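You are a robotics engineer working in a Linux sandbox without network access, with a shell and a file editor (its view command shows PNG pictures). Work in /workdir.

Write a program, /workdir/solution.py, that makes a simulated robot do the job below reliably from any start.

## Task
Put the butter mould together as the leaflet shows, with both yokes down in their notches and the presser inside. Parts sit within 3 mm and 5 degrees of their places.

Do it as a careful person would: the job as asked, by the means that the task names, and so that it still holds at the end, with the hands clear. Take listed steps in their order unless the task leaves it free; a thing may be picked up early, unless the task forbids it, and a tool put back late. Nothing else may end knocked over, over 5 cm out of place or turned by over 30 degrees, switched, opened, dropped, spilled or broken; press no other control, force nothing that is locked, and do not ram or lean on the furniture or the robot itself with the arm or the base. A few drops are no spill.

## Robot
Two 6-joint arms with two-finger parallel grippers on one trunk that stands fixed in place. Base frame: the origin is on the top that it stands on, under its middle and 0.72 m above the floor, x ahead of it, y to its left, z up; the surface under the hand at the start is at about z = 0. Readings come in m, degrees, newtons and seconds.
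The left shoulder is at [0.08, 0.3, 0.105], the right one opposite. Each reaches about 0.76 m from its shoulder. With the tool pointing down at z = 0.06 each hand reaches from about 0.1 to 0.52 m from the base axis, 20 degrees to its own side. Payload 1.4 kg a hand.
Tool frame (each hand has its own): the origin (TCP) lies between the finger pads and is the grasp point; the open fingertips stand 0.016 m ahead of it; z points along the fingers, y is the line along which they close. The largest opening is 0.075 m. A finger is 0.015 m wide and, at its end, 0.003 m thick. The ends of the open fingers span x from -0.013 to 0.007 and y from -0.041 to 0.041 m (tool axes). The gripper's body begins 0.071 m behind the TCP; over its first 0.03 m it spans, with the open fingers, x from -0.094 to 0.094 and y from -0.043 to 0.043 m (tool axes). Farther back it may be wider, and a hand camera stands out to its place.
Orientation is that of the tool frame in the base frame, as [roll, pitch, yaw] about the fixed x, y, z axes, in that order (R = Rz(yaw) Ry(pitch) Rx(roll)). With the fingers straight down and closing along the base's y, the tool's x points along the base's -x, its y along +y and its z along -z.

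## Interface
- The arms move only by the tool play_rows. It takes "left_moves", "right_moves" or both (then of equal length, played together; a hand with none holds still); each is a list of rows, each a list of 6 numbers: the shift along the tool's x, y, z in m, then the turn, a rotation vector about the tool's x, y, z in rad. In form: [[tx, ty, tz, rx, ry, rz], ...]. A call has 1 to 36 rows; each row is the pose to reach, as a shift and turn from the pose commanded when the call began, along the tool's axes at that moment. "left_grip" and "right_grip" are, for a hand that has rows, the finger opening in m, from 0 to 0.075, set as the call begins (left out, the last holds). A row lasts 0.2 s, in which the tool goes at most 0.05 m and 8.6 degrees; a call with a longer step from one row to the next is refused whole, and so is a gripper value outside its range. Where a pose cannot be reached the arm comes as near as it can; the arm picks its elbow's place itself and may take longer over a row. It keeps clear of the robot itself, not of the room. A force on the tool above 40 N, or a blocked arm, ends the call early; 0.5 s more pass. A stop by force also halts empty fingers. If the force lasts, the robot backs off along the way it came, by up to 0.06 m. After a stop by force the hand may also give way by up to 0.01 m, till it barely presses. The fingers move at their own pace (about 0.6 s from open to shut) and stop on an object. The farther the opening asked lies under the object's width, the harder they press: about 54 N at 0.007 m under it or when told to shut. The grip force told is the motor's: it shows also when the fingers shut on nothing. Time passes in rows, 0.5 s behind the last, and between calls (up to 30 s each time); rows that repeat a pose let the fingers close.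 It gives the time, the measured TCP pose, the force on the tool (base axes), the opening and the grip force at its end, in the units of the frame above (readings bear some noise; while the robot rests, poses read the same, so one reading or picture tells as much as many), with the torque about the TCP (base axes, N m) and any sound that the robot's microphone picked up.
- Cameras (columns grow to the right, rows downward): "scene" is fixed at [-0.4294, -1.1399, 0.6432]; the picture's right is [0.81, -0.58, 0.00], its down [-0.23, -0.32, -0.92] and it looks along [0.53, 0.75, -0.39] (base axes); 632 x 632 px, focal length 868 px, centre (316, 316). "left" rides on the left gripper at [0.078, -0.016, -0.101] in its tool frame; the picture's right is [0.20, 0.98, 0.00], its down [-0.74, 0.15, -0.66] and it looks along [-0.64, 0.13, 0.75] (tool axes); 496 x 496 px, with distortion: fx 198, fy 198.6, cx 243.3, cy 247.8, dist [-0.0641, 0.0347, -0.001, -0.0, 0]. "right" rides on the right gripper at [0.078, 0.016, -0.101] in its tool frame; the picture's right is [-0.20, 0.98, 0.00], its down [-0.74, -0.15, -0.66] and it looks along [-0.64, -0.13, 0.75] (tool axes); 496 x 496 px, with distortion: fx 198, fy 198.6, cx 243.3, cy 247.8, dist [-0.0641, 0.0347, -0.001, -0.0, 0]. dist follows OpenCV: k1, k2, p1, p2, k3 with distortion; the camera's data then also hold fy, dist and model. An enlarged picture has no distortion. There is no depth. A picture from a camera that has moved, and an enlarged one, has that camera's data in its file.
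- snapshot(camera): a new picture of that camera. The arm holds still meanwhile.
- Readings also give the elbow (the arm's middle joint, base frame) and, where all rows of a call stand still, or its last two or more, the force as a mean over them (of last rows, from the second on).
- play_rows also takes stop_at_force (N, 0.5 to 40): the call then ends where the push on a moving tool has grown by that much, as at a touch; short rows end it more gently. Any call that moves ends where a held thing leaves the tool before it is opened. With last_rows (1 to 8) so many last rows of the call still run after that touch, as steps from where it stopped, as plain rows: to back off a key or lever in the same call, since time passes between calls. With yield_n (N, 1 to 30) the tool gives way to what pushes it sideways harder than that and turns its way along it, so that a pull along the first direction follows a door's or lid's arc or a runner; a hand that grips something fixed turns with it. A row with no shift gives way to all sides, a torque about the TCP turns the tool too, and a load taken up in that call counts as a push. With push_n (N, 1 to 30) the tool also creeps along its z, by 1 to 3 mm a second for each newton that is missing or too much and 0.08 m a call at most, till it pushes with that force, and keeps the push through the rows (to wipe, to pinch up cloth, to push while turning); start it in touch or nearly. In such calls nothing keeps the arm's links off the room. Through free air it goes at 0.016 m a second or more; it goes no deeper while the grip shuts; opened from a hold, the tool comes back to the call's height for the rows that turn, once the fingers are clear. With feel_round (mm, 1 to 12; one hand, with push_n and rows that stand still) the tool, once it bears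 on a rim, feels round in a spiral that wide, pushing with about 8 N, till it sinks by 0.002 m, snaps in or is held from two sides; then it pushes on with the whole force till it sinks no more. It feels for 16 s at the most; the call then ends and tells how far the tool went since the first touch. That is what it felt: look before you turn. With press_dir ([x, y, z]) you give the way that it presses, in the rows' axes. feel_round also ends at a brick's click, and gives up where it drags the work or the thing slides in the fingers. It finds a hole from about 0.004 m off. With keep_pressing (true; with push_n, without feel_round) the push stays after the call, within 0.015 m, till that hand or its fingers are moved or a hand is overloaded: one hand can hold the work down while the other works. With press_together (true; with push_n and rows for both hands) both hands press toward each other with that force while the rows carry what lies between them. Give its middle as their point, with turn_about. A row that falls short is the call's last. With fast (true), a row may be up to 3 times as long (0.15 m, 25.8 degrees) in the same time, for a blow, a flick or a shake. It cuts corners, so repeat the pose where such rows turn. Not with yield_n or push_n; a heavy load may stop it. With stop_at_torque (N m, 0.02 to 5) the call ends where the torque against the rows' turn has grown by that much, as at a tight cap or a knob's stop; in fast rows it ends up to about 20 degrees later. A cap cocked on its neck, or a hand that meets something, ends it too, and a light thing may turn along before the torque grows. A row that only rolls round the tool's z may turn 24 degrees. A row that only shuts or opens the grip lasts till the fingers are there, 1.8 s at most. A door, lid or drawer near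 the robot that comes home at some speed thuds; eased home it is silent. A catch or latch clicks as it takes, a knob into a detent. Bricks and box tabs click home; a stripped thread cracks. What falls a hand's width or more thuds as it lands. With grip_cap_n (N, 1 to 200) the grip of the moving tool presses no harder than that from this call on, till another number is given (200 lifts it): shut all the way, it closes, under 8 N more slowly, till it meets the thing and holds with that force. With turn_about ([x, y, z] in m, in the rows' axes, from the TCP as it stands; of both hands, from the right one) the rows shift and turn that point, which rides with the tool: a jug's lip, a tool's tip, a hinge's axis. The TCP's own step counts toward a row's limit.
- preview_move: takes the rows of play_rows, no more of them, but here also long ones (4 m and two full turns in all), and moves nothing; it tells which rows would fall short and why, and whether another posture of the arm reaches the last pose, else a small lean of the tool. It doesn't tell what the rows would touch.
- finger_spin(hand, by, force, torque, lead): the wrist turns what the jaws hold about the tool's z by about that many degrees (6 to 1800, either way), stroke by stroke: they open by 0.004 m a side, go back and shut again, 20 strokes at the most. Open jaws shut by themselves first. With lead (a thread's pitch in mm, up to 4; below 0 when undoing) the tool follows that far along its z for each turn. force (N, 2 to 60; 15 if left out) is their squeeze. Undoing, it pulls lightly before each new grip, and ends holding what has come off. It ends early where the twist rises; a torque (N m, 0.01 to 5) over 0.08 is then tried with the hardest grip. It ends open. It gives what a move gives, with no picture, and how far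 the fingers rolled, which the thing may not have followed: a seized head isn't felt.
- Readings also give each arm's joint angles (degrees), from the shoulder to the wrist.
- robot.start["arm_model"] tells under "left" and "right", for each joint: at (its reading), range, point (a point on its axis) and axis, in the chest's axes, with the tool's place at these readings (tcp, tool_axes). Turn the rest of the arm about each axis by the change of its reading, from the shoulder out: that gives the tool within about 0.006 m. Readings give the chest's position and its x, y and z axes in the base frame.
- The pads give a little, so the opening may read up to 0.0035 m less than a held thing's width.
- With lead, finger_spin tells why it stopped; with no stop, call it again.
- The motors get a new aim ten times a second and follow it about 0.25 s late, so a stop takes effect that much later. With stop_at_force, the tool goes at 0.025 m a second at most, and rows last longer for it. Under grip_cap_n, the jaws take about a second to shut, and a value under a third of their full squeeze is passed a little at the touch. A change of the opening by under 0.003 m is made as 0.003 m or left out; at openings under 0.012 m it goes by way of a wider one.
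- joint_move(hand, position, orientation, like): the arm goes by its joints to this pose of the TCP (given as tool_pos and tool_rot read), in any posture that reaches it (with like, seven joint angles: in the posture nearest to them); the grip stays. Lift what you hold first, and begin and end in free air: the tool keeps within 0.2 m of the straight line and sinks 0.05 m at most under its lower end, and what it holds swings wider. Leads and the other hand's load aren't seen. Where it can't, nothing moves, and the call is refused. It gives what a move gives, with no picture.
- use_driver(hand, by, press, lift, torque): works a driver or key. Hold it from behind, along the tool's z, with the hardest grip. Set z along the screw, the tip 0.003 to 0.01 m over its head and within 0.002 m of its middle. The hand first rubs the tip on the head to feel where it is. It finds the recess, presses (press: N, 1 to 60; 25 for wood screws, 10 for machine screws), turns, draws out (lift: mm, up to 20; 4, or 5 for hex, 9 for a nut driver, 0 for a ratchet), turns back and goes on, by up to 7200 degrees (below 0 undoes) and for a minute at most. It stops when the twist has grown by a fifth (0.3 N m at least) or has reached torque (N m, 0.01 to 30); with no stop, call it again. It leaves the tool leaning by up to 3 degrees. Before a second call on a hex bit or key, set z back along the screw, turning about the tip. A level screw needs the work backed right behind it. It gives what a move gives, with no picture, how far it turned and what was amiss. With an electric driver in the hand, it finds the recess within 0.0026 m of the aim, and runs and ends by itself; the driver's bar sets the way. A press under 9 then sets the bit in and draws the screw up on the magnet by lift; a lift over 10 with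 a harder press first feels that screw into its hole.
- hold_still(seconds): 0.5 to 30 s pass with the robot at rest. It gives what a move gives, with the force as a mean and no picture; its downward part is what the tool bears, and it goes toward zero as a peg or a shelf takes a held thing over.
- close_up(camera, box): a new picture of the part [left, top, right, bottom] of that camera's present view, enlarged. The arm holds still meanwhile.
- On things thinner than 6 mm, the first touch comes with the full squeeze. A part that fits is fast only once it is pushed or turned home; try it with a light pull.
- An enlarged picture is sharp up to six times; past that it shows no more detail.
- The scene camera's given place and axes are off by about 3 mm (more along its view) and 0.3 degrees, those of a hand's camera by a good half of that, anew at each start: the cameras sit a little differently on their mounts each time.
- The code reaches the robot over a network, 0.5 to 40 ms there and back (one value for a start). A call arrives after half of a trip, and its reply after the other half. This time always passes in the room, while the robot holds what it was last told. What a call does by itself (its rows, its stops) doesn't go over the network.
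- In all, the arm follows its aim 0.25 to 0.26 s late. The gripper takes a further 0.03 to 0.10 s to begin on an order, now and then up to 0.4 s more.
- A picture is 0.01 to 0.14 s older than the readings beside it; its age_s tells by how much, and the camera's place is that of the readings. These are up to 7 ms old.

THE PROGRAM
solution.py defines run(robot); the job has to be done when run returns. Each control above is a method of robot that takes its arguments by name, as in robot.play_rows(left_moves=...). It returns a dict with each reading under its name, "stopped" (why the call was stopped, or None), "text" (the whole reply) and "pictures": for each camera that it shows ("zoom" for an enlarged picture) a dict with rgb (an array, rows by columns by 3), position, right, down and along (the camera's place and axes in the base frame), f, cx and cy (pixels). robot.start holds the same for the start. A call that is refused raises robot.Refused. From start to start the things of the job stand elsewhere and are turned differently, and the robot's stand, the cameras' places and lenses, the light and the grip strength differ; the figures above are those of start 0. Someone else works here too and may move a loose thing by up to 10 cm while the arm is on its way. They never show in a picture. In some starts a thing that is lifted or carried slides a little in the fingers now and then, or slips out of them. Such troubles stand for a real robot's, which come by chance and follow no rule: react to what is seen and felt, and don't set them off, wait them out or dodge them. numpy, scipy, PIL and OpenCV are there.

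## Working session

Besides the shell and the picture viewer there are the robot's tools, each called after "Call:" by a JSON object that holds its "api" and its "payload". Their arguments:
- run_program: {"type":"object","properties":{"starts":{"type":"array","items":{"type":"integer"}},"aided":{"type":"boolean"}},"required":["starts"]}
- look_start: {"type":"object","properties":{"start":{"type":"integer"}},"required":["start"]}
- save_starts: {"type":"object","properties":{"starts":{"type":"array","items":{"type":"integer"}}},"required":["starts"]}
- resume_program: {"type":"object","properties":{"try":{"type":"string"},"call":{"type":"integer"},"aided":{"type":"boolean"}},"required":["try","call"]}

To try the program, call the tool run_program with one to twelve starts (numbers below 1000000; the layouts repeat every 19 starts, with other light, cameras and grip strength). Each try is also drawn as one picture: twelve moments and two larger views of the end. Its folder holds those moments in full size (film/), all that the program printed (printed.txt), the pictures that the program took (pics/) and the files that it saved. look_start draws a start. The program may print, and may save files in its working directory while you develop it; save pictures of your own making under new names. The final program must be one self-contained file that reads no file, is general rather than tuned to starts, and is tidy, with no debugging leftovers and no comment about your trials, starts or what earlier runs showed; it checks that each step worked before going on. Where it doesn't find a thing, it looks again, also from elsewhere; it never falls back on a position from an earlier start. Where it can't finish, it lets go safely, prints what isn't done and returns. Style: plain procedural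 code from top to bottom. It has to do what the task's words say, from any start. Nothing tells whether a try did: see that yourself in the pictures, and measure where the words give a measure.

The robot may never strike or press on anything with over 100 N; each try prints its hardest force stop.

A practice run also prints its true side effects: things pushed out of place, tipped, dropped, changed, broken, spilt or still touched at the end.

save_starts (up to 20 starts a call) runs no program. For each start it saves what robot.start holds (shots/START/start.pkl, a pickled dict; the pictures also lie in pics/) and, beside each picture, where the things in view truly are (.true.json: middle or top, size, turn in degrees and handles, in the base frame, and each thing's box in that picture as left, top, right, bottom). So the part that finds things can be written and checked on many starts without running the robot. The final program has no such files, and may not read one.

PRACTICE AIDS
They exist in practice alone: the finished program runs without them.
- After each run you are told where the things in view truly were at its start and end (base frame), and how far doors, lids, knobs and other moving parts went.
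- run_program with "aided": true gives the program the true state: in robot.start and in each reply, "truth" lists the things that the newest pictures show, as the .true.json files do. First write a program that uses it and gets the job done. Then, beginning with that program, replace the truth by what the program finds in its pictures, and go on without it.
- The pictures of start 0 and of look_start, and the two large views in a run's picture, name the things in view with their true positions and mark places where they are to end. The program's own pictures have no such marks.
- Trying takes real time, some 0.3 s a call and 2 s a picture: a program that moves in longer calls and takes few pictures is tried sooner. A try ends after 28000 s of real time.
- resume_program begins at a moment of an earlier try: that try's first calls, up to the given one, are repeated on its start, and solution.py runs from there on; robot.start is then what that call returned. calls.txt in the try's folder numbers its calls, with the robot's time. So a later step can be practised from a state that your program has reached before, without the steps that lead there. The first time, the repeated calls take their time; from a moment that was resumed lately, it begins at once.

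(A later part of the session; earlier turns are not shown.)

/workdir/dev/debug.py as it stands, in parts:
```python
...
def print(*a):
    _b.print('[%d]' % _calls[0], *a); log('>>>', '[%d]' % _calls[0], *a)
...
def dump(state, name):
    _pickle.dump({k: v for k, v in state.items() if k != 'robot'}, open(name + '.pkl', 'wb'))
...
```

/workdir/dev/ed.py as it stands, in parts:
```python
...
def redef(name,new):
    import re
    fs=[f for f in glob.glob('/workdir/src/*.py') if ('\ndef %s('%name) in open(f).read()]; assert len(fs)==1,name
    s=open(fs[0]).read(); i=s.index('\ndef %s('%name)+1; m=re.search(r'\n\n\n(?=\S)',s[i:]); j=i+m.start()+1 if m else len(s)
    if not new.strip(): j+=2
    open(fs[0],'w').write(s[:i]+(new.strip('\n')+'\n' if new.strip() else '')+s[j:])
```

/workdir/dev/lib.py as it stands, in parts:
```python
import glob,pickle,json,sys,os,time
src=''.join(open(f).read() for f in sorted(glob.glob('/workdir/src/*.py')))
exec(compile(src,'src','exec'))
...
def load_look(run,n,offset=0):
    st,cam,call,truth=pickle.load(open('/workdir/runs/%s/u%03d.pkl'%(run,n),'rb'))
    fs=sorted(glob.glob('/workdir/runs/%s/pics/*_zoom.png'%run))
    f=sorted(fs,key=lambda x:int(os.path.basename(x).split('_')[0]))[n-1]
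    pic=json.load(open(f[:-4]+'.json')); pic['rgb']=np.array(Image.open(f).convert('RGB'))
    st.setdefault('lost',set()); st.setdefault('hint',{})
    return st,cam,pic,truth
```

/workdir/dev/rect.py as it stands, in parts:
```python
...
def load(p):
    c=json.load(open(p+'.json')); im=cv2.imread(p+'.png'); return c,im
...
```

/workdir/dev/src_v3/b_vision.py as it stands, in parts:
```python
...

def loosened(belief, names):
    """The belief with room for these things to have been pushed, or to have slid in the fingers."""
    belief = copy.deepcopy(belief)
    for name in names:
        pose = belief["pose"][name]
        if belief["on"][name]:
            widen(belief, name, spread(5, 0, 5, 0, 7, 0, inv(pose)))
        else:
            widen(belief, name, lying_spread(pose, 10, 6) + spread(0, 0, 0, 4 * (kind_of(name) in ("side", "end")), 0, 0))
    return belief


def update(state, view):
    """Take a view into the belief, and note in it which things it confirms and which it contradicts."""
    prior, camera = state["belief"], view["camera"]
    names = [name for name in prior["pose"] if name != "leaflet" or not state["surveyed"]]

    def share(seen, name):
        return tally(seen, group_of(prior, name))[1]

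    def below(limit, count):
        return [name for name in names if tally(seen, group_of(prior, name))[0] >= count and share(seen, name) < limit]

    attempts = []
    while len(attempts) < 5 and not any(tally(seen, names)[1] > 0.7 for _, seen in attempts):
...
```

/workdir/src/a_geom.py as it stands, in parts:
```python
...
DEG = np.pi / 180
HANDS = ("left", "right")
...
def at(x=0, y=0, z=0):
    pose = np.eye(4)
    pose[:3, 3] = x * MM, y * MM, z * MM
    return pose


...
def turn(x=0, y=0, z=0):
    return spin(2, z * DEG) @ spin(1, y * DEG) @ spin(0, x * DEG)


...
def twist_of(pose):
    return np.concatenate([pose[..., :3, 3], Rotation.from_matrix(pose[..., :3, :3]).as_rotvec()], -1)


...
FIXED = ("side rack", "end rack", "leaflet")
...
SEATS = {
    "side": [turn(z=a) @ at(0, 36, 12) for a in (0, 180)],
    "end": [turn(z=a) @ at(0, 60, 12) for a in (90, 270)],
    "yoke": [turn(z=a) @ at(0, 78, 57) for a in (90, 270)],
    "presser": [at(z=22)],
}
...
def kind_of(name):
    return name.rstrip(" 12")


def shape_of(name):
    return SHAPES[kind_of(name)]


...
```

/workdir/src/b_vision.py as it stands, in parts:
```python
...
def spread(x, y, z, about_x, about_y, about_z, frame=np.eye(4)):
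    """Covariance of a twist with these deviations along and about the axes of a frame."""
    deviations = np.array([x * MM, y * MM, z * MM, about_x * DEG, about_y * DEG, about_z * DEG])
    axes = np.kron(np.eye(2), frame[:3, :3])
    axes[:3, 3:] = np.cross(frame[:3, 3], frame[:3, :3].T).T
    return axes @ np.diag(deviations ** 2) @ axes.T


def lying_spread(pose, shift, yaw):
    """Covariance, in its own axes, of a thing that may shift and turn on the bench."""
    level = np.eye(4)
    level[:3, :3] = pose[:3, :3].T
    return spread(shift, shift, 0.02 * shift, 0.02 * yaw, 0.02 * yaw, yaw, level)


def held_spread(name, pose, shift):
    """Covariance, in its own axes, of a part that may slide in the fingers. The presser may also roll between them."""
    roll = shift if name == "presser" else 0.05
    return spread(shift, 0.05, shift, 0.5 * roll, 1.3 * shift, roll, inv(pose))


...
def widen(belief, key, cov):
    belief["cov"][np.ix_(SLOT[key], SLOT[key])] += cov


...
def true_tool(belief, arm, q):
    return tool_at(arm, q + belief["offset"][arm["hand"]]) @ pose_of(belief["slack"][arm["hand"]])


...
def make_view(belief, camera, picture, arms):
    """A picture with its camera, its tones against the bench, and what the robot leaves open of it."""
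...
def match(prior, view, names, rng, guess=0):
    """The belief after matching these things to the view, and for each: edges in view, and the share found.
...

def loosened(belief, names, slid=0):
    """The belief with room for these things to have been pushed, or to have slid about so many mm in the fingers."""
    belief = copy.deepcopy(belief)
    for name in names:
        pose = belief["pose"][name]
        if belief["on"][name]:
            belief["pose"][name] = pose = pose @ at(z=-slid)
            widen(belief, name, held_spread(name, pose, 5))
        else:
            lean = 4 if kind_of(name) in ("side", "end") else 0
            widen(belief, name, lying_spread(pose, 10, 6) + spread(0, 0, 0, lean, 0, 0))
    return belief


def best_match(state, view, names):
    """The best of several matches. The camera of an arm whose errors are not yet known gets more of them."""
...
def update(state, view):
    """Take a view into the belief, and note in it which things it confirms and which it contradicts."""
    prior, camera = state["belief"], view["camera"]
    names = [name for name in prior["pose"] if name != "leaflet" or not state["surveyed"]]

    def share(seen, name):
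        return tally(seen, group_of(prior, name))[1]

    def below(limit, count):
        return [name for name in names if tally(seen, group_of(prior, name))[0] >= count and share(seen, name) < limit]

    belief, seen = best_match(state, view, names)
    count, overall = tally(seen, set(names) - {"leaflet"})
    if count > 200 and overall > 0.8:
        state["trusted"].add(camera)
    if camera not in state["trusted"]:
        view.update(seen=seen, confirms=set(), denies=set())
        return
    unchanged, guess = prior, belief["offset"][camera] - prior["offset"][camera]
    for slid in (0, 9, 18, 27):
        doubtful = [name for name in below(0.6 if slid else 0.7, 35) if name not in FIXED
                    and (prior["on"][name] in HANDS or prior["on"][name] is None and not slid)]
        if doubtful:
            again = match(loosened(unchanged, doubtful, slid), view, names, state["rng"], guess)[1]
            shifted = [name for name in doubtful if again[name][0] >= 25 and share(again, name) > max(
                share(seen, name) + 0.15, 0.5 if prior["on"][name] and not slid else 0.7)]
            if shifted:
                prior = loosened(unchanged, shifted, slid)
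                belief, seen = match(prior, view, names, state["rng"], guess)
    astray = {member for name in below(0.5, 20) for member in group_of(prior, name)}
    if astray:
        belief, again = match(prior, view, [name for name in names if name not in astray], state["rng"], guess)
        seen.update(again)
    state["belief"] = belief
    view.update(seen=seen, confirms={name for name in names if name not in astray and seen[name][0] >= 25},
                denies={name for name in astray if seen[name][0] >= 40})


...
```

```bash
cd /workdir; python - <<'E'
import pickle,numpy as np
R=pickle.load(open('/tmp/turn.pkl','rb'))
for k in ('yoke','side','end'):
    print(k)
    for r in sorted([r for r in R if r[0]==k and r[1]=='WRONG'],key=lambda r:abs(r[2]))[::2]:
        print('  turn %5.1f slid %4.1f  err %4.1f mm %4.1f deg  seen %d/%.2f'%(r[2],r[3],r[7],r[8],*r[9]),r[5],r[6])
E
sed -n 150,222p src/a_geom.py; sed -n 160,196p src/b_vision.py
```

```text
yoke
  turn  -3.5 slid  0.0  err  2.4 mm  3.2 deg  seen 69/0.80 032_start88 77
  turn   4.5 slid  0.0  err  0.7 mm  4.2 deg  seen 67/0.72 032_start88 61
  turn   6.1 slid  0.0  err  2.2 mm  4.7 deg  seen 65/0.75 032_start78 74
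  turn   7.1 slid  0.0  err  0.3 mm  6.9 deg  seen 65/0.75 032_start79 77
  turn   9.3 slid  0.0  err  1.0 mm  5.2 deg  seen 66/0.83 032_start80 63
  turn  10.2 slid 12.6  err 10.5 mm  8.6 deg  seen 51/0.73 032_start87 76
  turn  10.4 slid  9.9  err  0.5 mm  5.1 deg  seen 61/0.79 032_start87 59
  turn  11.1 slid  0.0  err  1.8 mm  3.6 deg  seen 73/0.59 032_start86 63
  turn  11.3 slid  0.0  err  0.6 mm  6.2 deg  seen 70/0.77 032_start83 66
  turn  11.5 slid  0.0  err  1.1 mm  7.5 deg  seen 69/0.65 032_start85 70
  turn  12.2 slid  0.0  err  2.0 mm  4.7 deg  seen 67/0.61 032_start82 69
  turn  12.8 slid  1.3  err  1.2 mm  9.0 deg  seen 62/0.55 032_start80 66
  turn -13.2 slid  0.0  err  3.0 mm 13.0 deg  seen 56/0.71 032_start81 63
  turn -13.4 slid  0.0  err  0.7 mm  9.0 deg  seen 58/0.55 032_start86 65
  turn  13.6 slid  0.0  err  1.2 mm 13.4 deg  seen 66/0.67 032_start77 67
  turn  13.9 slid 10.3  err  5.8 mm 10.7 deg  seen 67/0.76 032_start87 58
  turn  15.1 slid  0.0  err  3.0 mm  7.8 deg  seen 83/0.52 032_start81 95
  turn -15.4 slid 15.2  err  6.7 mm 11.7 deg  seen 61/0.90 032_start87 67
  turn -16.4 slid  0.0  err  1.9 mm 10.9 deg  seen 64/0.83 032_start88 71
  turn  16.9 slid  0.0  err  4.3 mm 13.7 deg  seen 77/0.57 034_start1007 60
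  turn -18.2 slid  0.0  err  4.5 mm 18.2 deg  seen 31/0.81 032_start79 80
  turn -18.7 slid  0.0  err  1.6 mm 15.0 deg  seen 73/0.51 032_start88 80
  turn  21.0 slid  0.0  err  7.1 mm  8.2 deg  seen 61/0.67 032_start83 78
  turn  21.5 slid  0.0  err 23.2 mm 24.2 deg  seen 117/0.75 032_start81 88
  turn  21.5 slid  0.0  err  1.0 mm 18.9 deg  seen 62/0.77 032_start88 65
  turn  22.8 slid  0.0  err  0.9 mm 17.0 deg  seen 52/0.62 032_start80 64
  turn  27.8 slid 11.1  err  7.1 mm 24.8 deg  seen 60/0.67 032_start87 74
side
  turn  -3.7 slid  9.4  err  5.6 mm  3.7 deg  seen 89/0.71 032_start83 19
  turn  -5.0 slid  0.0  err  1.2 mm  3.1 deg  seen 189/0.74 034_start1001 27
  turn   9.7 slid 24.8  err  3.7 mm  2.4 deg  seen 101/0.59 032_start80 22
  turn -13.1 slid  5.6  err  3.5 mm  4.2 deg  seen 109/0.72 032_start80 20
  turn  15.1 slid  0.0  err  3.0 mm  4.9 deg  seen 104/0.66 032_start86 21
  turn -17.3 slid  8.0  err  7.7 mm  6.8 deg  seen 112/0.68 032_start84 22
  turn -23.8 slid  0.0  err  7.4 mm 33.8 deg  seen 57/0.51 032_start80 14
  turn -30.9 slid  0.0  err 10.2 mm 27.5 deg  seen 80/0.62 032_start86 22
end
  turn  -0.6 slid  9.0  err  8.2 mm  0.4 deg  seen 52/0.58 032_start81 49
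  turn  -1.8 slid 16.9  err 16.1 mm  1.8 deg  seen 38/0.71 032_start88 53
  turn   3.1 slid  0.0  err  1.7 mm  3.1 deg  seen 41/0.56 032_start80 33
  turn  -3.9 slid 13.1  err  2.9 mm  3.0 deg  seen 52/0.75 032_start84 43
  turn   5.1 slid  0.0  err  1.9 mm  5.1 deg  seen 36/0.58 032_start78 36
  turn  -7.0 slid 17.9  err  4.5 mm  4.1 deg  seen 59/0.80 032_start77 53
  turn   9.6 slid 13.7  err 13.8 mm  9.6 deg  seen 41/0.66 032_start81 45
  turn -12.1 slid  0.0  err  6.0 mm  7.0 deg  seen 39/0.79 032_start88 41
  turn  13.0 slid  0.0  err  2.0 mm 13.1 deg  seen 53/0.57 032_start86 30
  turn  13.5 slid  9.6  err 11.0 mm 13.5 deg  seen 40/0.62 034_start1001 38
  turn  16.0 slid  0.0  err  3.1 mm 16.0 deg  seen 46/0.54 032_start80 47
  turn  16.9 slid  0.0  err  2.3 mm 17.0 deg  seen 44/0.57 032_start78 44
  turn -17.2 slid  0.0  err  1.3 mm 12.5 deg  seen 53/0.51 032_start82 41
  turn  19.2 slid  0.0  err  3.7 mm 19.0 deg  seen 46/0.54 032_start78 31
  turn  20.9 slid  0.0  err  1.8 mm 20.8 deg  seen 44/0.61 032_start88 38
  turn  23.0 slid  0.0  err  3.1 mm 23.0 deg  seen 43/0.65 032_start87 47
  turn  24.2 slid  0.0  err  5.0 mm 22.2 deg  seen 46/0.65 032_start77 52
  turn  31.9 slid  5.2  err  7.2 mm 31.8 deg  seen 41/0.59 032_start77 36
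    return np.float32([points[on_face][:400], normals[on_face][:400]])


def make_shape(tone, solid, cut=(), rounds=()):
    """Boxes and edge samples of solid less cut, and of round lengths on the z axis, each as radius, bottom and top."""
    solid, cut = (np.reshape(b, (-1, 3, 2)) * MM for b in (solid, cut))
    grid = [np.unique(np.concatenate([solid, cut])[:, axis]) for axis in range(3)]
    cells = np.stack(np.meshgrid(*[(g[1:] + g[:-1]) / 2 for g in grid], indexing="ij"), -1)
    full = within(solid, cells) & ~within(cut, cells)

    boxes, covered = [], ~full
    for low in np.argwhere(full):
        if not covered[tuple(low)]:
            high = low + 1
            for axis, step in enumerate(np.eye(3, dtype=int)):
                while high[axis] < full.shape[axis] and full[tuple(map(slice, low, high + step))].all():
                    high += step
            covered[tuple(map(slice, low, high))] = True
            boxes.append([[g[a], g[b]] for g, a, b in zip(grid, low, high)])

    points, along, outward, edge = [], [], [], []
    for a in range(3):
        b, c = (a + 1) % 3, (a + 2) % 3
        padded = np.pad(full, 1).transpose(a, b, c)
        for j, k in np.ndindex(len(grid[b]), len(grid[c])):
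            start = 0
            for around, stretch in itertools.groupby(map(tuple, padded[:, j:j + 2, k:k + 2].reshape(-1, 4))):
                stop = start + len(list(stretch))
                if sum(around) % 2:
                    first, last = grid[a][start - 1], grid[a][stop - 1]
                    count = max(min(7, int((last - first) / MM)), int((last - first) / (4 * MM)))
                    away = np.array([0, *(np.array(around) @ [[1, 1], [1, -1], [-1, 1], [-1, -1]])])
                    edge += [len(edge)] * count
                    for place in np.linspace(first, last, count + 2)[1:-1]:
                        points.append(np.roll([place, grid[b][j], grid[c][k]], a))
                        along.append(np.eye(3)[a])
                        outward.append(np.roll(away, a))
                start = stop

    # The outline of something round is sampled on its axis, with the radius to either side.
    radii, hull = [0] * len(points), list(solid)
    for radius, *ends in np.multiply(rounds, MM):
        hull.append([span(0, 2 * radius), span(0, 2 * radius), ends])
        boxes += [[span(0, 2 * radius * np.cos(a)), span(0, 2 * radius * np.sin(a)), ends]
                  for a in np.arange(11, 90, 22.5) * DEG]
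        for way in BOTH:
            edge += [len(edge)] * 7
            points += [[0, 0, z] for z in np.linspace(*ends, 13)[3:-3]]
            along += [[0, 0, 1]] * 7
            outward += [[0, 0, 0]] * 7
            radii += [way * 1.01 * radius] * 7
    boxes = np.array(boxes)
    bounds = np.stack([boxes[..., 0].min(0), boxes[..., 1].max(0)], -1)
    return {"tone": tone, "boxes": boxes, "points": np.array(points), "along": np.array(along), "radii": np.c_[radii],
            "outward": np.array(outward, float), "edge": np.array(edge), "hull": np.array(hull),
            "bounds": bounds, "middle": at(*bounds.mean(1) / MM), "faces": face_samples(boxes, bounds),
            "skin": np.vstack([lattice(box, 16 * MM) for box in hull])}


SHAPES = {
    "base": make_shape((0.41, -0.10, 0.56), [block(204, 108, 22)],
                       [[span(0, 184.8), span(36 * s, 12.8), [12, 22]] for s in BOTH]
                       + [[span(60 * s, 10.8), span(0, 72), [12, 22]] for s in BOTH]),
    "side": make_shape((0.39, -0.08, 0.60), [block(184, 12, 75)],
                       [[span(60 * s, 11), [-6, -2], [0, 75]] for s in BOTH]
                       + [[span(78 * s, 15), span(0, 12), [67, 75]] for s in BOTH]),
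    "end": make_shape((0.04, -0.39, 0.94), [block(66.8, 10, 75)]),
    "yoke": make_shape((-0.28, -0.75, 0.62), [block(109, 14, 38)], [block(85, 14, 22)]),
    "presser": make_shape((0.25, -0.09, 0.68), [block(108, 58, 14)], rounds=[(9, 14, 74), (14, 76, 92)]),
    "side rack": make_shape((-0.36, -0.85, 0.64), [block(212, 86, 18)],
                            [[span(0, 185), span(28 * s, 13), [8, 18]] for s in BOTH]),
    "end rack": make_shape((-0.36, -0.85, 0.66), [block(95, 80, 18)],
                           [[span(0, 68), span(26 * s, 11), [8, 18]] for s in BOTH]),


def in_camera(belief, view):
    """The poses of the known things in the camera's frame, and the direction of up."""
    world = from_world(belief, view)
    poses = {name: world @ pose for name, pose in standing(belief).items()}
    for arm in view["arms"].values():
        if arm["load"]:
            poses[arm["load"]] = world @ true_tool(belief, arm, arm["q"]) @ belief["pose"][arm["load"]]
    return poses, world[:3, 2]


def cast(poses, up, rays):
    """For rays from the camera: how far the first thing is, in ray lengths, and its tone there."""
    reach = np.full(len(rays), np.inf)
    tone = np.zeros((len(rays), 2))
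    for name, pose in poses.items():
        shape = shape_of(name)
        eye = inv(pose)[:3, 3]
        pace = 1 / (rays @ pose[:3, :3] + 1e-12)
        ends = (shape["bounds"] - eye[:, None]) * pace[:, :, None]
        near = np.flatnonzero(ends.min(2).max(1).clip(0) < ends.max(2).min(1))
        ends = (shape["boxes"] - eye[:, None]) * pace[near, None, :, None]
        entries = ends.min(3)
        entry = entries.max(2)
        entry[(entry > ends.max(3).min(2)) | (entry < 0)] = np.inf
        first = entry.argmin(1)
        hit = entry.min(1) < reach[near]
        which = near[hit]
        axis = entries[hit, first[hit]].argmax(1)
        reach[which] = entry.min(1)[hit]
        lit = (-np.sign(pace[which, axis]) * (up @ pose[:3, :3])[axis]).clip(0)
        if name == "base" or name in IN_RACK:
            lit *= eye[2] + reach[which] / pace[which, 2] > 15 * MM
        top, upright, red = shape["tone"]
        tone[which] = np.c_[upright + (top - upright) * lit, np.full(len(which), red)]
    return reach, tone
```

```bash
cd /workdir; cp -r src dev/src_v9; cat > dev/t_cache.py <<'E'
import os,sys
os.environ['OMP_NUM_THREADS']='1'; os.environ['OPENBLAS_NUM_THREADS']='1'
exec(open('/workdir/dev/lib.py').read())
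cv2.setNumThreads(1)
from multiprocessing import Pool
def one(a):
    run,n=a
    st,cam,pic,truth=load_look(run,n); name=st['arms'][cam]['load']
    v=make_view(st['belief'],cam,pic,st['arms']); update(st,v)
    return run,n,name,st['belief'],v['seen'][name]
C=[]
for run in sorted(os.path.basename(d) for d in glob.glob('/workdir/runs/03[24]_*')):
    for f in sorted(glob.glob(f'/workdir/runs/{run}/u*.pkl')):
        st,cam,call,truth=pickle.load(open(f,'rb'))
        if cam in HANDS and st['arms'][cam]['load']: C.append((run,int(f[-7:-4])))
R=Pool(2).map(one,C,1); pickle.dump(R,open('/workdir/dev/held.pkl','wb'))
for k in SEATS:
    s=np.array([r[4] for r in R if kind_of(r[2])==k]); print(k,len(s),'count',np.percentile(s[:,0],[5,25,50,75]),'share',np.percentile(s[:,1],[5,10,25,50,75]))
E
time python dev/t_cache.py
```

```text
side 142 count [ 77.45 106.   136.5  160.  ] share [0.67 0.76 0.83 0.93 0.99]
end 156 count [ 9. 36. 43. 55.] share [0.48 0.55 0.66 0.78 0.88]
yoke 147 count [53.  63.5 67.  71. ] share [0.62 0.69 0.76 0.85 0.94]
presser 53 count [ 21.  31. 113. 122.] share [0.79 0.82 0.84 0.93 0.99]
real	2m29.954s
user	4m50.941s
sys	0m3.419s
```

```bash
cd /workdir; cat > dev/t_turn2.py <<'E'
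import os,sys
os.environ['OMP_NUM_THREADS']='1'; os.environ['OPENBLAS_NUM_THREADS']='1'
exec(open('/workdir/dev/lib.py').read())
cv2.setNumThreads(1)
from multiprocessing import Pool
H=[r for r in pickle.load(open('/workdir/dev/held.pkl','rb')) if kind_of(r[2])!='presser']
PADS=at(z=10)
def one(k):
    run,n,name,good,s0=H[k]; rng=np.random.default_rng(k)
    st,cam,pic,truth=load_look(run,n); true=good['pose'][name]
    turned=rng.uniform(-30,30)*(k%4>0)
    b=copy.deepcopy(good); b['pose'][name]=at(rng.normal()*.5,0,10+rng.normal()*2)@turn(y=turned); b['pose'][name]=b['pose'][name]@at(z=-b['pose'][name][2,3]*1e3)@true
    v=make_view(b,cam,pic,st['arms']); out=[]; t=time.time()
    m=shape_of(name)['middle']
    for a in [None]+list(range(-32,33,8)):
        tr=copy.deepcopy(b)
        if a is not None:
            tr['pose'][name]=p=PADS@turn(y=a)@inv(PADS)@b['pose'][name]
            widen(tr,name,spread(.7,0,.7,0,4,0,inv(p)@PADS))
        tr,seen=match(tr,v,[name],rng); e=twist_of(inv(true@m)@tr['pose'][name]@m)
        out.append((*seen[name],norm(e[:3])*1e3,norm(e[3:])/DEG))
    return kind_of(name),turned,np.array(out),time.time()-t,run,n
R=Pool(2).map(one,range(0,len(H),1),1); pickle.dump(R,open('/tmp/turn2.pkl','wb'))
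E
time python dev/t_turn2.py; cat > /tmp/an.py <<'E'
import pickle,numpy as np,collections
R=pickle.load(open('/tmp/turn2.pkl','rb')); print(np.mean([r[3] for r in R]))
for nm,f,margin in(('share',lambda o:o[:,1]*(o[:,0]>=25),.15),('share',lambda o:o[:,1]*(o[:,0]>=25),.08),('cnt',lambda o:o[:,0]*(o[:,1]-.4)/60,.12)):
  print(nm,margin)
  for k in('side','end','yoke'):
    s=''
    for lo,hi in((0,.001),(.001,6),(6,14),(14,31)):
        E=[]
        for kind,t,o,*_ in R:
            if kind==k and lo<=abs(t)<hi:
                sc=f(o); sc[0]+=margin; i=sc.argmax(); E.append(o[i,3] if o[i,1]>.5 else 99)
        E=np.array(E); s+=' | n%d <2.5:%d <5:%d bad:%d uns:%d'%(len(E),(E<2.5).sum(),((E>=2.5)&(E<5)).sum(),((E>=5)&(E<99)).sum(),(E==99).sum())
    print(' ',k,s)
E
python /tmp/an.py
```

```text
0.4712471651227287
share 0.15
  side  | n35 <2.5:34 <5:0 bad:0 uns:1 | n21 <2.5:20 <5:0 bad:1 uns:0 | n30 <2.5:29 <5:0 bad:0 uns:1 | n56 <2.5:53 <5:0 bad:2 uns:1
  end  | n42 <2.5:37 <5:0 bad:0 uns:5 | n26 <2.5:18 <5:4 bad:1 uns:3 | n30 <2.5:19 <5:1 bad:1 uns:9 | n58 <2.5:43 <5:1 bad:5 uns:9
  yoke  | n35 <2.5:33 <5:1 bad:1 uns:0 | n21 <2.5:16 <5:4 bad:0 uns:1 | n27 <2.5:25 <5:1 bad:1 uns:0 | n64 <2.5:50 <5:10 bad:3 uns:1
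share 0.08
  side  | n35 <2.5:34 <5:0 bad:0 uns:1 | n21 <2.5:20 <5:0 bad:1 uns:0 | n30 <2.5:29 <5:0 bad:0 uns:1 | n56 <2.5:53 <5:0 bad:2 uns:1
  end  | n42 <2.5:37 <5:0 bad:0 uns:5 | n26 <2.5:21 <5:1 bad:1 uns:3 | n30 <2.5:21 <5:1 bad:1 uns:7 | n58 <2.5:44 <5:1 bad:4 uns:9
  yoke  | n35 <2.5:33 <5:1 bad:1 uns:0 | n21 <2.5:16 <5:4 bad:1 uns:0 | n27 <2.5:25 <5:1 bad:1 uns:0 | n64 <2.5:50 <5:10 bad:3 uns:1
cnt 0.12
  side  | n35 <2.5:34 <5:0 bad:0 uns:1 | n21 <2.5:21 <5:0 bad:0 uns:0 | n30 <2.5:28 <5:0 bad:1 uns:1 | n56 <2.5:55 <5:0 bad:0 uns:1
  end  | n42 <2.5:37 <5:0 bad:0 uns:5 | n26 <2.5:17 <5:4 bad:1 uns:4 | n30 <2.5:19 <5:1 bad:2 uns:8 | n58 <2.5:45 <5:1 bad:4 uns:8
  yoke  | n35 <2.5:33 <5:1 bad:1 uns:0 | n21 <2.5:16 <5:4 bad:0 uns:1 | n27 <2.5:25 <5:0 bad:2 uns:0 | n64 <2.5:50 <5:10 bad:3 uns:1
real	1m52.633s
user	3m39.871s
sys	0m2.074s
```

```bash
cd /workdir; python - <<'E'
import sys; sys.path.insert(0,'dev')
from ed import *
redef('loosened','''
def loosened(belief, names):
    """The belief with room for these things to have been pushed."""
    belief = copy.deepcopy(belief)
    for name in names:
        lean = 4 if kind_of(name) in ("side", "end") else 0
        widen(belief, name, lying_spread(belief["pose"][name], 10, 6) + spread(0, 0, 0, lean, 0, 0))
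    return belief


def slips(belief, name):
    """Beliefs in which a part has slid down in the fingers or turned about their pads, and how unlikely each is."""
    pose, pads = belief["pose"][name], at(z=10)
    slid = {0.03 + 0.002 * depth: pose @ at(z=-depth) for depth in (0, 9, 18, 27)}
    options = [(doubt, pose, held_spread(name, pose, 5)) for doubt, pose in slid.items()]
    for angle in range(-32, 33, 8):
        turned = pads @ turn(y=angle) @ inv(pads) @ pose
        options.append((0.002 * abs(angle), turned, spread(0.7, 0, 0.7, 0, 4, 0, inv(turned) @ pads)))
    for doubt, pose, cov in options:
        trial = copy.deepcopy(belief)
        trial["pose"][name] = pose
        widen(trial, name, cov)
        yield trial, doubt
''')
s=open('src/b_vision.py').read()
i=s.index('    unchanged, guess = prior'); j=s.index('    astray = {member')
s=s[:i]+'''    guess = belief["offset"][camera] - prior["offset"][camera]

    def share_in(trial, name, among):
        again = match(trial, view, among, state["rng"], guess)[1]
        return share(again, name) * (again[name][0] >= 25)

    for name in below(0.7, 35):
        if prior["on"][name] in HANDS:
            options = [(share_in(trial, name, [name]) - doubt, trial) for trial, doubt in slips(prior, name)]
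            worth, trial = max(options, key=lambda option: option[0])
            if worth > max(share(seen, name) + 0.12, 0.55):
                prior = trial
                belief, seen = match(prior, view, names, state["rng"], guess)
    doubtful = [name for name in below(0.7, 35) if name not in FIXED and prior["on"][name] is None]
    if doubtful:
        again = match(loosened(prior, doubtful), view, names, state["rng"], guess)[1]
        pushed = [name for name in doubtful
                  if again[name][0] >= 25 and share(again, name) > max(share(seen, name) + 0.15, 0.7)]
        if pushed:
            prior = loosened(prior, pushed)
            belief, seen = match(prior, view, names, state["rng"], guess)
'''+s[j:]
open('src/b_vision.py','w').write(s)
E
grep -n "loosened" src/*.py
cat > dev/t_turn3.py <<'E'
import os,sys
os.environ['OMP_NUM_THREADS']='1'; os.environ['OPENBLAS_NUM_THREADS']='1'
exec(open('/workdir/dev/lib.py').read().replace('/workdir/src/',sys.argv[1]))
cv2.setNumThreads(1)
from multiprocessing import Pool
import collections
H=[r for r in pickle.load(open('/workdir/dev/held.pkl','rb')) if r[4][0]>=35 and r[4][1]>.6]
def one(k):
    run,n,name,good,s0=H[k]; rng=np.random.default_rng(k)
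    st,cam,pic,truth=load_look(run,n); true=good['pose'][name]
    mode=['turn','slide'][k%2]; z=10+rng.normal()*2
    a=rng.uniform(3,30)*rng.choice([-1,1]) if mode=='turn' else rng.uniform(2,28)
    st['belief']['pose'][name]=at(rng.normal()*.5,0,z)@turn(y=a)@at(z=-z)@true if mode=='turn' else true@at(z=a)
    v=make_view(st['belief'],cam,pic,st['arms']); t=time.time(); update(st,v); t=time.time()-t
    m=shape_of(name)['middle']; e=twist_of(inv(true@m)@st['belief']['pose'][name]@m); e=max(norm(e[:3])*1e3/2.5,norm(e[3:])/DEG/2.5)
    return kind_of(name),mode,('ok' if e<1 else 'near' if e<2 else 'WRONG') if name in v['confirms'] else 'unseen',a,t,e,run,n
R=Pool(2).map(one,range(len(H)),1); pickle.dump(R,open(sys.argv[2],'wb'))
for mode in('turn','slide'):
    for kind in SEATS: print(mode,kind,*[sorted(collections.Counter(r[2] for r in R if r[:2]==(kind,mode) and lo<=abs(r[3])<hi).items()) for lo,hi in((0,12),(12,31))])
print('time',np.mean([r[4] for r in R]))
E
(python dev/t_turn3.py /workdir/src/ /tmp/new.pkl > /tmp/new.txt; python dev/t_turn3.py /workdir/dev/src_v9/ /tmp/old.pkl > /tmp/old.txt); echo NEW; cat /tmp/new.txt; echo OLD; cat /tmp/old.txt
```

```text
src/b_vision.py:391:def loosened(belief, names):
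src/b_vision.py:468:        again = match(loosened(prior, doubtful), view, names, state["rng"], guess)[1]
src/b_vision.py:472:            prior = loosened(prior, pushed)
Still running in the background as job /tmp/bash_jobs.1000/dca5cca37f09 (pid 12565).
```

```bash
echo NEW; cat /tmp/new.txt | tr -d "'(),"; echo OLD; cat /tmp/old.txt | tr -d "'(),"
```

```text
NEW
turn side [ok 17] [ok 47 unseen 2]
turn end [WRONG 1 near 6 ok 9] [WRONG 2 near 5 ok 32 unseen 2]
turn yoke [WRONG 1 near 1 ok 13] [WRONG 4 near 5 ok 41 unseen 5]
turn presser [WRONG 1 ok 5] [ok 15]
slide side [near 1 ok 25] [near 4 ok 39 unseen 1]
slide end [WRONG 3 near 5 ok 8] [WRONG 9 near 20 ok 9]
slide yoke [WRONG 4 near 6 ok 14] [WRONG 2 near 10 ok 35]
slide presser [WRONG 1 ok 6] [ok 11]
time 1.4043844639557028
OLD
turn side [near 4 ok 12 unseen 1] [WRONG 2 near 2 ok 2 unseen 43]
turn end [WRONG 1 near 6 ok 9] [WRONG 16 unseen 25]
turn yoke [WRONG 2 near 2 ok 11] [WRONG 24 ok 1 unseen 30]
turn presser [near 1 ok 5] [WRONG 2 near 4 ok 5 unseen 4]
slide side [WRONG 2 near 3 ok 21] [WRONG 11 near 6 ok 26 unseen 1]
slide end [WRONG 3 near 6 ok 7] [WRONG 22 near 13 ok 3]
slide yoke [WRONG 12 near 5 ok 7] [WRONG 15 near 10 ok 20 unseen 2]
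slide presser [WRONG 1 near 1 ok 5] [WRONG 1 near 1 ok 9]
time 1.5363536165804719
```

```bash
cd /workdir; cat > dev/t_reg.py <<'E'
import os,sys
os.environ['OMP_NUM_THREADS']='1'; os.environ['OPENBLAS_NUM_THREADS']='1'
exec(open('/workdir/dev/lib.py').read())
cv2.setNumThreads(1)
from multiprocessing import Pool
KEY={'side':'side','end':' end','yoke':'yoke','presser':'press'}
_slips=slips; flag=[0]
def slips(*a): flag[0]=1; return _slips(*a)
def one(a):
    run,n=a
    st,cam,pic,truth=load_look(run,n); arm=[a for a in st['arms'].values() if a['load']][0]; name=arm['load']
    before=st['belief']['pose'][name]; flag[0]=0
    v=make_view(st['belief'],cam,pic,st['arms']); update(st,v)
    if not flag[0]: return None
    try: old=pickle.load(open('/workdir/runs/%s/u%03d.pkl'%(run,n+1),'rb'))[0]['belief']
    except Exception: return None
    if old['on'].get(name)!=arm['hand']: return None
    m=shape_of(name)['middle']; d=lambda p,q: (lambda e:(round(norm(e[:3])*1e3,1),round(norm(e[3:])/DEG,1)))(twist_of(inv(p@m)@q@m))
    def err(b):
        T=true_tool(b,arm,arm['q'])@b['pose'][name]; c=(T@m)[:3,3]
        t=[t for t in truth or [] if KEY[kind_of(name)] in t['name']]
        if not t: return None
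        t=min(t,key=lambda t:norm(c-t['centre'])); return round((c-t['centre'])[2]*1e3,1),round(np.degrees(np.arccos(T[2,2].clip(-1,1)))-t['tilt'],1)
    return run,n,cam,name,d(before,st['belief']['pose'][name]),d(before,old['pose'][name]),err(st['belief']),err(old),'%d/%.2f'%v['seen'][name]
C=[]
for run in sorted(os.path.basename(d) for d in glob.glob('/workdir/runs/03[024]_*')):
    for f in sorted(glob.glob(f'/workdir/runs/{run}/u*.pkl')):
        st,cam,call,truth=pickle.load(open(f,'rb'))
        if any(a['load'] for a in st['arms'].values()): C.append((run,int(f[-7:-4])))
R=[r for r in Pool(2).map(one,C,1) if r]; print(len(C),len(R))
for r in R:
    if max(*r[4],*r[5])>2: print(*[str(x).replace('np.float64','').replace('(','').replace(')','') for x in r],sep=' | ')
E
python dev/t_reg.py > /tmp/reg.txt; cat /tmp/reg.txt
```

```text
1184 177
030_start61 | 107 | right | yoke 2 | 0.1, 0.0 | 8.5, 2.2 | 0.2, 0.3 | -7.7, 2.4 | 51/0.57
030_start61 | 143 | scene | presser | 5.4, 3.4 | 0.5, 0.1 | 0.2, -0.6 | -4.6, 0.4 | 91/0.73
030_start62 | 39 | left | side 2 | 4.7, 0.6 | 4.7, 0.6 | -0.4, -0.9 | -0.2, -0.8 | 142/0.96
030_start62 | 51 | scene | side 1 | 6.4, 0.6 | 0.0, 0.0 | 3.2, -1.2 | 10.5, -2.3 | 143/0.60
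030_start62 | 95 | right | end 2 | 12.4, 2.0 | 5.2, 3.0 | 1.1, 1.3 | 10.2, 1.7 | 60/0.83
030_start62 | 97 | scene | end 2 | 7.1, 1.8 | 7.2, 2.0 | 3.4, -3.0 | 3.4, -2.8 | 49/0.80
030_start62 | 98 | right | end 2 | 0.3, 0.2 | 1.7, 3.2 | 4.0, -1.6 | 3.2, 1.5 | 58/0.57
030_start62 | 156 | right | presser | 1.4, 3.2 | 1.5, 2.6 | -5.7, 0.6 | -4.4, -0.6 | 114/0.89
030_start63 | 11 | right | side 2 | 11.3, 1.4 | 10.2, 1.9 | -1.5, -0.4 | -0.5, -0.6 | 102/0.96
030_start63 | 36 | right | side 1 | 2.8, 2.2 | 2.8, 2.2 | -0.4, 1.0 | -1.0, 1.0 | 107/0.97
030_start63 | 38 | scene | side 1 | 3.2, 19.9 | 1.1, 0.3 | 1.2, 14.2 | 0.5, 0.5 | 46/0.85
030_start63 | 49 | right | end 1 | 4.0, 1.6 | 4.0, 1.6 | -1.0, 0.5 | -1.1, 0.5 | 37/0.76
030_start63 | 87 | scene | yoke 1 | 2.2, 0.5 | 2.2, 0.5 | 1.1, -0.5 | 1.1, -0.5 | 130/0.69
030_start63 | 161 | right | yoke 2 | 4.7, 15.7 | 2.3, 0.5 | -1.9, 15.2 | -1.9, -0.1 | 52/0.69
030_start64 | 10 | right | side 2 | 7.5, 0.4 | 7.5, 0.4 | 27.1, 0.7 | 27.8, 0.8 | 163/1.00
030_start64 | 11 | right | side 2 | 28.2, 0.2 | 23.3, 2.3 | 1.2, 0.8 | 5.9, 0.2 | 88/0.95
030_start64 | 13 | scene | side 2 | 3.4, 1.4 | 3.4, 1.4 | 1.3, -0.1 | 1.2, 0.0 | 99/0.61
030_start64 | 44 | right | side 1 | 7.9, 2.1 | 8.9, 1.0 | 0.7, 0.7 | -0.5, 0.9 | 169/0.98
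030_start64 | 83 | right | end 2 | 2.2, 1.1 | 2.2, 1.0 | 2.4, 1.4 | 2.4, 1.4 | 41/0.76
030_start65 | 58 | right | end 2 | 3.4, 5.7 | 3.4, 5.7 | -1.0, -0.0 | -1.0, -0.0 | 55/0.85
030_start66 | 19 | left | side 2 | 2.3, 0.9 | 2.3, 0.9 | -0.1, -0.0 | 0.9, 0.2 | 155/0.99
030_start67 | 48 | right | end 2 | 0.7, 5.3 | 0.1, 0.0 | 1.5, 2.8 | 1.7, -2.6 | 39/0.67
030_start67 | 78 | right | end 1 | 0.0, 0.0 | 2.7, 0.3 | 1.7, -177.6 | 0.1, -177.5 | 53/0.40
030_start67 | 80 | right | end 1 | 3.1, 2.2 | 3.1, 2.2 | -0.1, -176.6 | -0.2, -176.6 | 53/0.72
030_start68 | 23 | left | side 1 | 0.3, 1.2 | 2.4, 0.3 | -0.4, 0.5 | 1.9, 0.7 | 82/0.79
032_start77 | 37 | right | end 2 | 0.1, 0.0 | 2.6, 0.7 | 0.0, -0.0 | 2.2, -0.5 | 56/0.54
032_start78 | 81 | right | presser | 23.5, 2.4 | 23.5, 2.4 | -2.6, 1.8 | -2.5, 2.1 | 119/0.98
032_start80 | 49 | scene | end 2 | 3.1, 5.0 | 2.5, 4.9 | -1.8, 0.1 | -1.2, 0.1 | 76/0.84
032_start80 | 63 | right | yoke 1 | 3.1, 8.8 | 2.1, 0.8 | -0.0, 7.8 | 0.3, 0.2 | 54/0.87
032_start80 | 67 | right | yoke 1 | 1.6, 4.7 | 0.1, 0.1 | -1.5, 3.5 | -1.0, -0.3 | 70/0.77
032_start81 | 47 | scene | end 1 | 1.8, 1.7 | 3.1, 3.0 | -0.6, 0.0 | -0.7, 3.0 | 36/0.56
032_start81 | 48 | right | end 1 | 3.4, 2.2 | 3.2, 2.5 | -1.4, -1.2 | -1.3, -0.9 | 54/0.83
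032_start81 | 88 | right | yoke 2 | 10.7, 0.4 | 10.7, 0.4 | -0.3, -0.4 | 0.3, -0.3 | 71/1.00
032_start82 | 54 | right | end 1 | 2.4, 1.4 | 0.3, 0.0 | 2.2, 1.7 | -0.6, 0.4 | 55/0.78
032_start85 | 30 | right | end 2 | 5.0, 7.7 | 5.0, 7.6 | 4.2, 0.6 | 3.3, 0.6 | 59/0.88
032_start85 | 67 | left | yoke 1 | 3.4, 1.9 | 3.4, 1.9 | -0.7, 0.5 | -0.5, 0.5 | 73/0.68
032_start87 | 27 | right | side 1 | 2.4, 0.8 | 2.5, 0.8 | -0.5, -0.2 | -0.8, -0.2 | 144/0.97
032_start87 | 83 | right | presser | 1.1, 2.7 | 1.3, 2.3 | -5.5, 0.0 | -5.2, -0.4 | 113/0.88
032_start87 | 84 | scene | presser | 3.1, 1.2 | 3.1, 1.3 | -3.1, 0.5 | -3.0, 0.5 | 119/0.85
032_start87 | 85 | right | presser | 2.8, 1.5 | 2.8, 1.5 | -3.8, -1.1 | -3.9, -1.2 | 108/0.81
032_start88 | 12 | left | side 1 | 3.3, 1.9 | 3.3, 1.9 | 0.1, -0.5 | 0.2, -0.5 | 156/0.89
034_start1007 | 20 | left | side 1 | 32.9, 3.5 | 32.6, 3.6 | 1.6, 0.3 | 2.5, 0.4 | 183/0.95
034_start1007 | 39 | right | end 2 | 0.8, 5.9 | 0.1, 0.0 | 2.4, 2.8 | 2.5, -2.8 | 37/0.65
034_start1007 | 41 | right | end 2 | 3.8, 2.3 | 3.8, 2.3 | -1.3, -1.0 | -1.4, -1.0 | 35/0.71
034_start1007 | 82 | scene | yoke 1 | 5.6, 2.7 | 5.6, 2.7 | 2.8, 2.5 | 2.6, 2.5 | 59/0.78
034_start1007 | 83 | right | yoke 1 | 2.1, 4.7 | 4.1, 2.0 | 1.7, -2.0 | -0.7, 0.6 | 66/0.65
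034_start1007 | 98 | right | presser | 4.0, 1.3 | 2.2, 0.7 | -8.9, -0.2 | -6.9, -0.2 | 29/0.86
```

```bash
cd /workdir; cat > dev/t_rule.py <<'E'
import os,sys
os.environ['OMP_NUM_THREADS']='1'; os.environ['OPENBLAS_NUM_THREADS']='1'
exec(open('/workdir/dev/lib.py').read())
cv2.setNumThreads(1)
from multiprocessing import Pool
def one(a):
    k,run,n=a; rng=np.random.default_rng(k)
    st,cam,pic,truth=load_look(run,n); arm=[a for a in st['arms'].values() if a['load']][0]; name=arm['load']
    try: nxt=pickle.load(open('/workdir/runs/%s/u%03d.pkl'%(run,n+1),'rb'))[0]['belief']
    except Exception: return []
    if nxt['on'].get(name)!=arm['hand']: return []
    true=nxt['pose'][name]; m=shape_of(name)['middle']; out=[]
    def err(p): e=twist_of(inv(true@m)@p@m); return max(norm(e[:3])*1e3,norm(e[3:])/DEG)
    if err(st['belief']['pose'][name])>3: return []
    for mode in ('none',['turn','slide'][k%2]):
        s=copy.deepcopy(st); z=10+rng.normal()*2; a=0
        if mode=='turn': a=rng.uniform(4,30)*rng.choice([-1,1]); s['belief']['pose'][name]=at(rng.normal()*.5,0,z)@turn(y=a)@at(z=-z)@true
        if mode=='slide': a=rng.uniform(3,28); s['belief']['pose'][name]=true@at(z=a)
        v=make_view(s['belief'],cam,pic,s['arms']); names=[x for x in s['belief']['pose'] if x!='leaflet']
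        b,seen=best_match(s,v,names); rows=[(*seen[name],err(b['pose'][name]),0)]
        if seen[name][0]>=25 and seen[name][1]<.75:
            g=b['offset'][cam]-s['belief']['offset'][cam]
            for tr,d in slips(s['belief'],name):
                b2,se=match(tr,v,[name],rng,g); rows.append((*se[name],err(b2['pose'][name]),d))
        out.append((run,n,cam==arm['hand'],kind_of(name),mode,a,np.array(rows)))
    return out
C=[]
for run in sorted(os.path.basename(d) for d in glob.glob('/workdir/runs/03[024]_*')):
    for f in sorted(glob.glob(f'/workdir/runs/{run}/u*.pkl')):
        st,cam,call,truth=pickle.load(open(f,'rb'))
        if any(a['load'] for a in st['arms'].values()): C.append((len(C),run,int(f[-7:-4])))
R=sum(Pool(2).map(one,C,1),[]); pickle.dump(R,open('/workdir/dev/rule.pkl','wb')); print(len(R))
E
nohup python dev/t_rule.py > /tmp/rule.txt 2>&1; cat /tmp/rule.txt
```

```text
Still running in the background as job /tmp/bash_jobs.1000/fcec031e9541 (pid 12664).
```

```bash
cd /workdir; cat /tmp/rule.txt; cat > /tmp/an.py <<'E'
import pickle,numpy as np,collections
R=pickle.load(open('/workdir/dev/rule.pkl','rb'))
def ev(name,rule):
    s=name.ljust(34)
    for own in (True,False):
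        for mode in('none','turn','slide'):
            c=collections.Counter()
            for run,n,o,kind,m,a,rows in R:
                if o==own and m==mode:
                    i=rule(rows,own) if len(rows)>1 else 0
                    e=rows[i,2]; seen=rows[i,1]>=.5 and rows[i,0]>=25
                    c['ok' if e<4 else 'harm' if i and e>rows[0,2]+1 else 'W' if seen else 'u']+=1
            s+=' |%s %3d %2d %2d %3d'%(mode[0],c['ok'],c['harm'],c['W'],c['u'])
    print(s)
def mk(trig=.7,mc=35,margin=.12,floor=.55,tp=0,cw=0,sceneturn=True,tfloor=0):
    def rule(r,own):
        if r[0,0]<mc or r[0,1]>=trig: return 0
        w=r[1:,1]*(r[1:,0]>=25)*np.minimum(r[1:,0]/r[0,0],1)**cw-r[1:,3]; w[4:]-=tp
        w[4:]*=(r[5:,1]>tfloor)
        if not own and not sceneturn: w[4:]=0
        i=w.argmax(); return i+1 if w[i]>max(r[0,1]+margin,floor) else 0
    return rule
print('ok harm wrong unseen: own x3, scene x3')
ev('cur',mk())
for kw in(dict(cw=.5),dict(cw=1),dict(cw=.5,sceneturn=False),dict(tp=.05),dict(tp=.05,cw=.5),dict(cw=.5,tfloor=.75),dict(cw=.5,margin=.15),dict(cw=.5,margin=.18),dict(cw=.5,floor=.65),dict(cw=.5,mc=25),dict(cw=.5,trig=.75),dict(cw=.5,floor=.62,margin=.15,tp=.03)):
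    ev(str(kw).replace("'",'').replace(' ',''),mk(**kw))
f=mk(cw=.5)
for run,n,o,kind,m,a,rows in R:
    if m=='none' and len(rows)>1:
        i=f(rows,o)
        if i and rows[i,2]>4: print(run,n,o,kind,rows[0].round(2),i,rows[i].round(2))
E
python /tmp/an.py
```

```text
1834
ok harm wrong unseen: own x3, scene x3
cur                                |n 679  6  0   0 |t 251  1 20  48 |s 266  3 51  45 |n 229  3  0   0 |t  80  0  2  43 |s  52  1 11  43
{cw:0.5}                           |n 680  5  0   0 |t 249  1 20  50 |s 260  2 55  48 |n 230  2  0   0 |t  76  0  3  46 |s  52  1 11  43
{cw:1}                             |n 680  5  0   0 |t 240  1 24  55 |s 255  2 58  50 |n 231  1  0   0 |t  76  0  3  46 |s  50  0 11  46
{cw:0.5,sceneturn:False}           |n 680  5  0   0 |t 249  1 20  50 |s 260  2 55  48 |n 230  2  0   0 |t  34  0  4  87 |s  52  0 11  44
{tp:0.05}                          |n 682  3  0   0 |t 241  1 23  55 |s 267  3 50  45 |n 230  2  0   0 |t  76  0  3  46 |s  52  1 11  43
{tp:0.05,cw:0.5}                   |n 682  3  0   0 |t 234  1 26  59 |s 260  3 54  48 |n 230  2  0   0 |t  74  0  4  47 |s  52  0 11  44
{cw:0.5,tfloor:0.75}               |n 683  2  0   0 |t 207  1 26  86 |s 259  4 53  49 |n 230  2  0   0 |t  65  0  1  59 |s  52  1 11  43
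{cw:0.5,margin:0.15}               |n 681  4  0   0 |t 248  1 21  50 |s 254  2 61  48 |n 230  2  0   0 |t  76  0  3  46 |s  51  1 11  44
{cw:0.5,margin:0.18}               |n 683  2  0   0 |t 243  1 23  53 |s 252  2 59  52 |n 231  1  0   0 |t  76  0  3  46 |s  47  1 14  45
{cw:0.5,floor:0.65}                |n 682  3  0   0 |t 221  1 15  83 |s 248  1 47  69 |n 231  1  0   0 |t  71  0  2  52 |s  45  0 11  51
{cw:0.5,mc:25}                     |n 680  5  0   0 |t 253  1 17  49 |s 265  2 56  42 |n 230  2  0   0 |t  79  2  3  41 |s  55  1 11  40
{cw:0.5,trig:0.75}                 |n 680  5  0   0 |t 250  1 19  50 |s 260  2 55  48 |n 230  2  0   0 |t  76  0  3  46 |s  52  1 11  43
{cw:0.5,floor:0.62,margin:0.15,tp:0.03} |n 684  1  0   0 |t 220  1 20  79 |s 250  2 52  61 |n 231  1  0   0 |t  70  0  3  52 |s  47  0 11  49
030_start61 143 False presser [98.    0.54  0.    0.  ] 1 [8.20e+01 8.00e-01 4.04e+00 3.00e-02]
030_start62 51 False side [119.     0.23   0.23   0.  ] 2 [1.41e+02 6.30e-01 6.17e+00 5.00e-02]
030_start63 161 True yoke [51.    0.39  2.14  0.  ] 11 [5.300e+01 6.800e-01 1.526e+01 3.000e-02]
030_start67 48 True end [38.   0.5  0.   0. ] 8 [3.9e+01 6.4e-01 5.3e+00 2.0e-02]
032_start80 63 True yoke [56.    0.7   1.28  0.  ] 8 [5.40e+01 8.90e-01 7.95e+00 2.00e-02]
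032_start80 67 True yoke [48.    0.62  0.    0.  ] 10 [6.0e+01 8.5e-01 5.2e+00 2.0e-02]
034_start1007 39 True end [38.    0.53  0.    0.  ] 8 [4.00e+01 7.00e-01 5.92e+00 2.00e-02]
```

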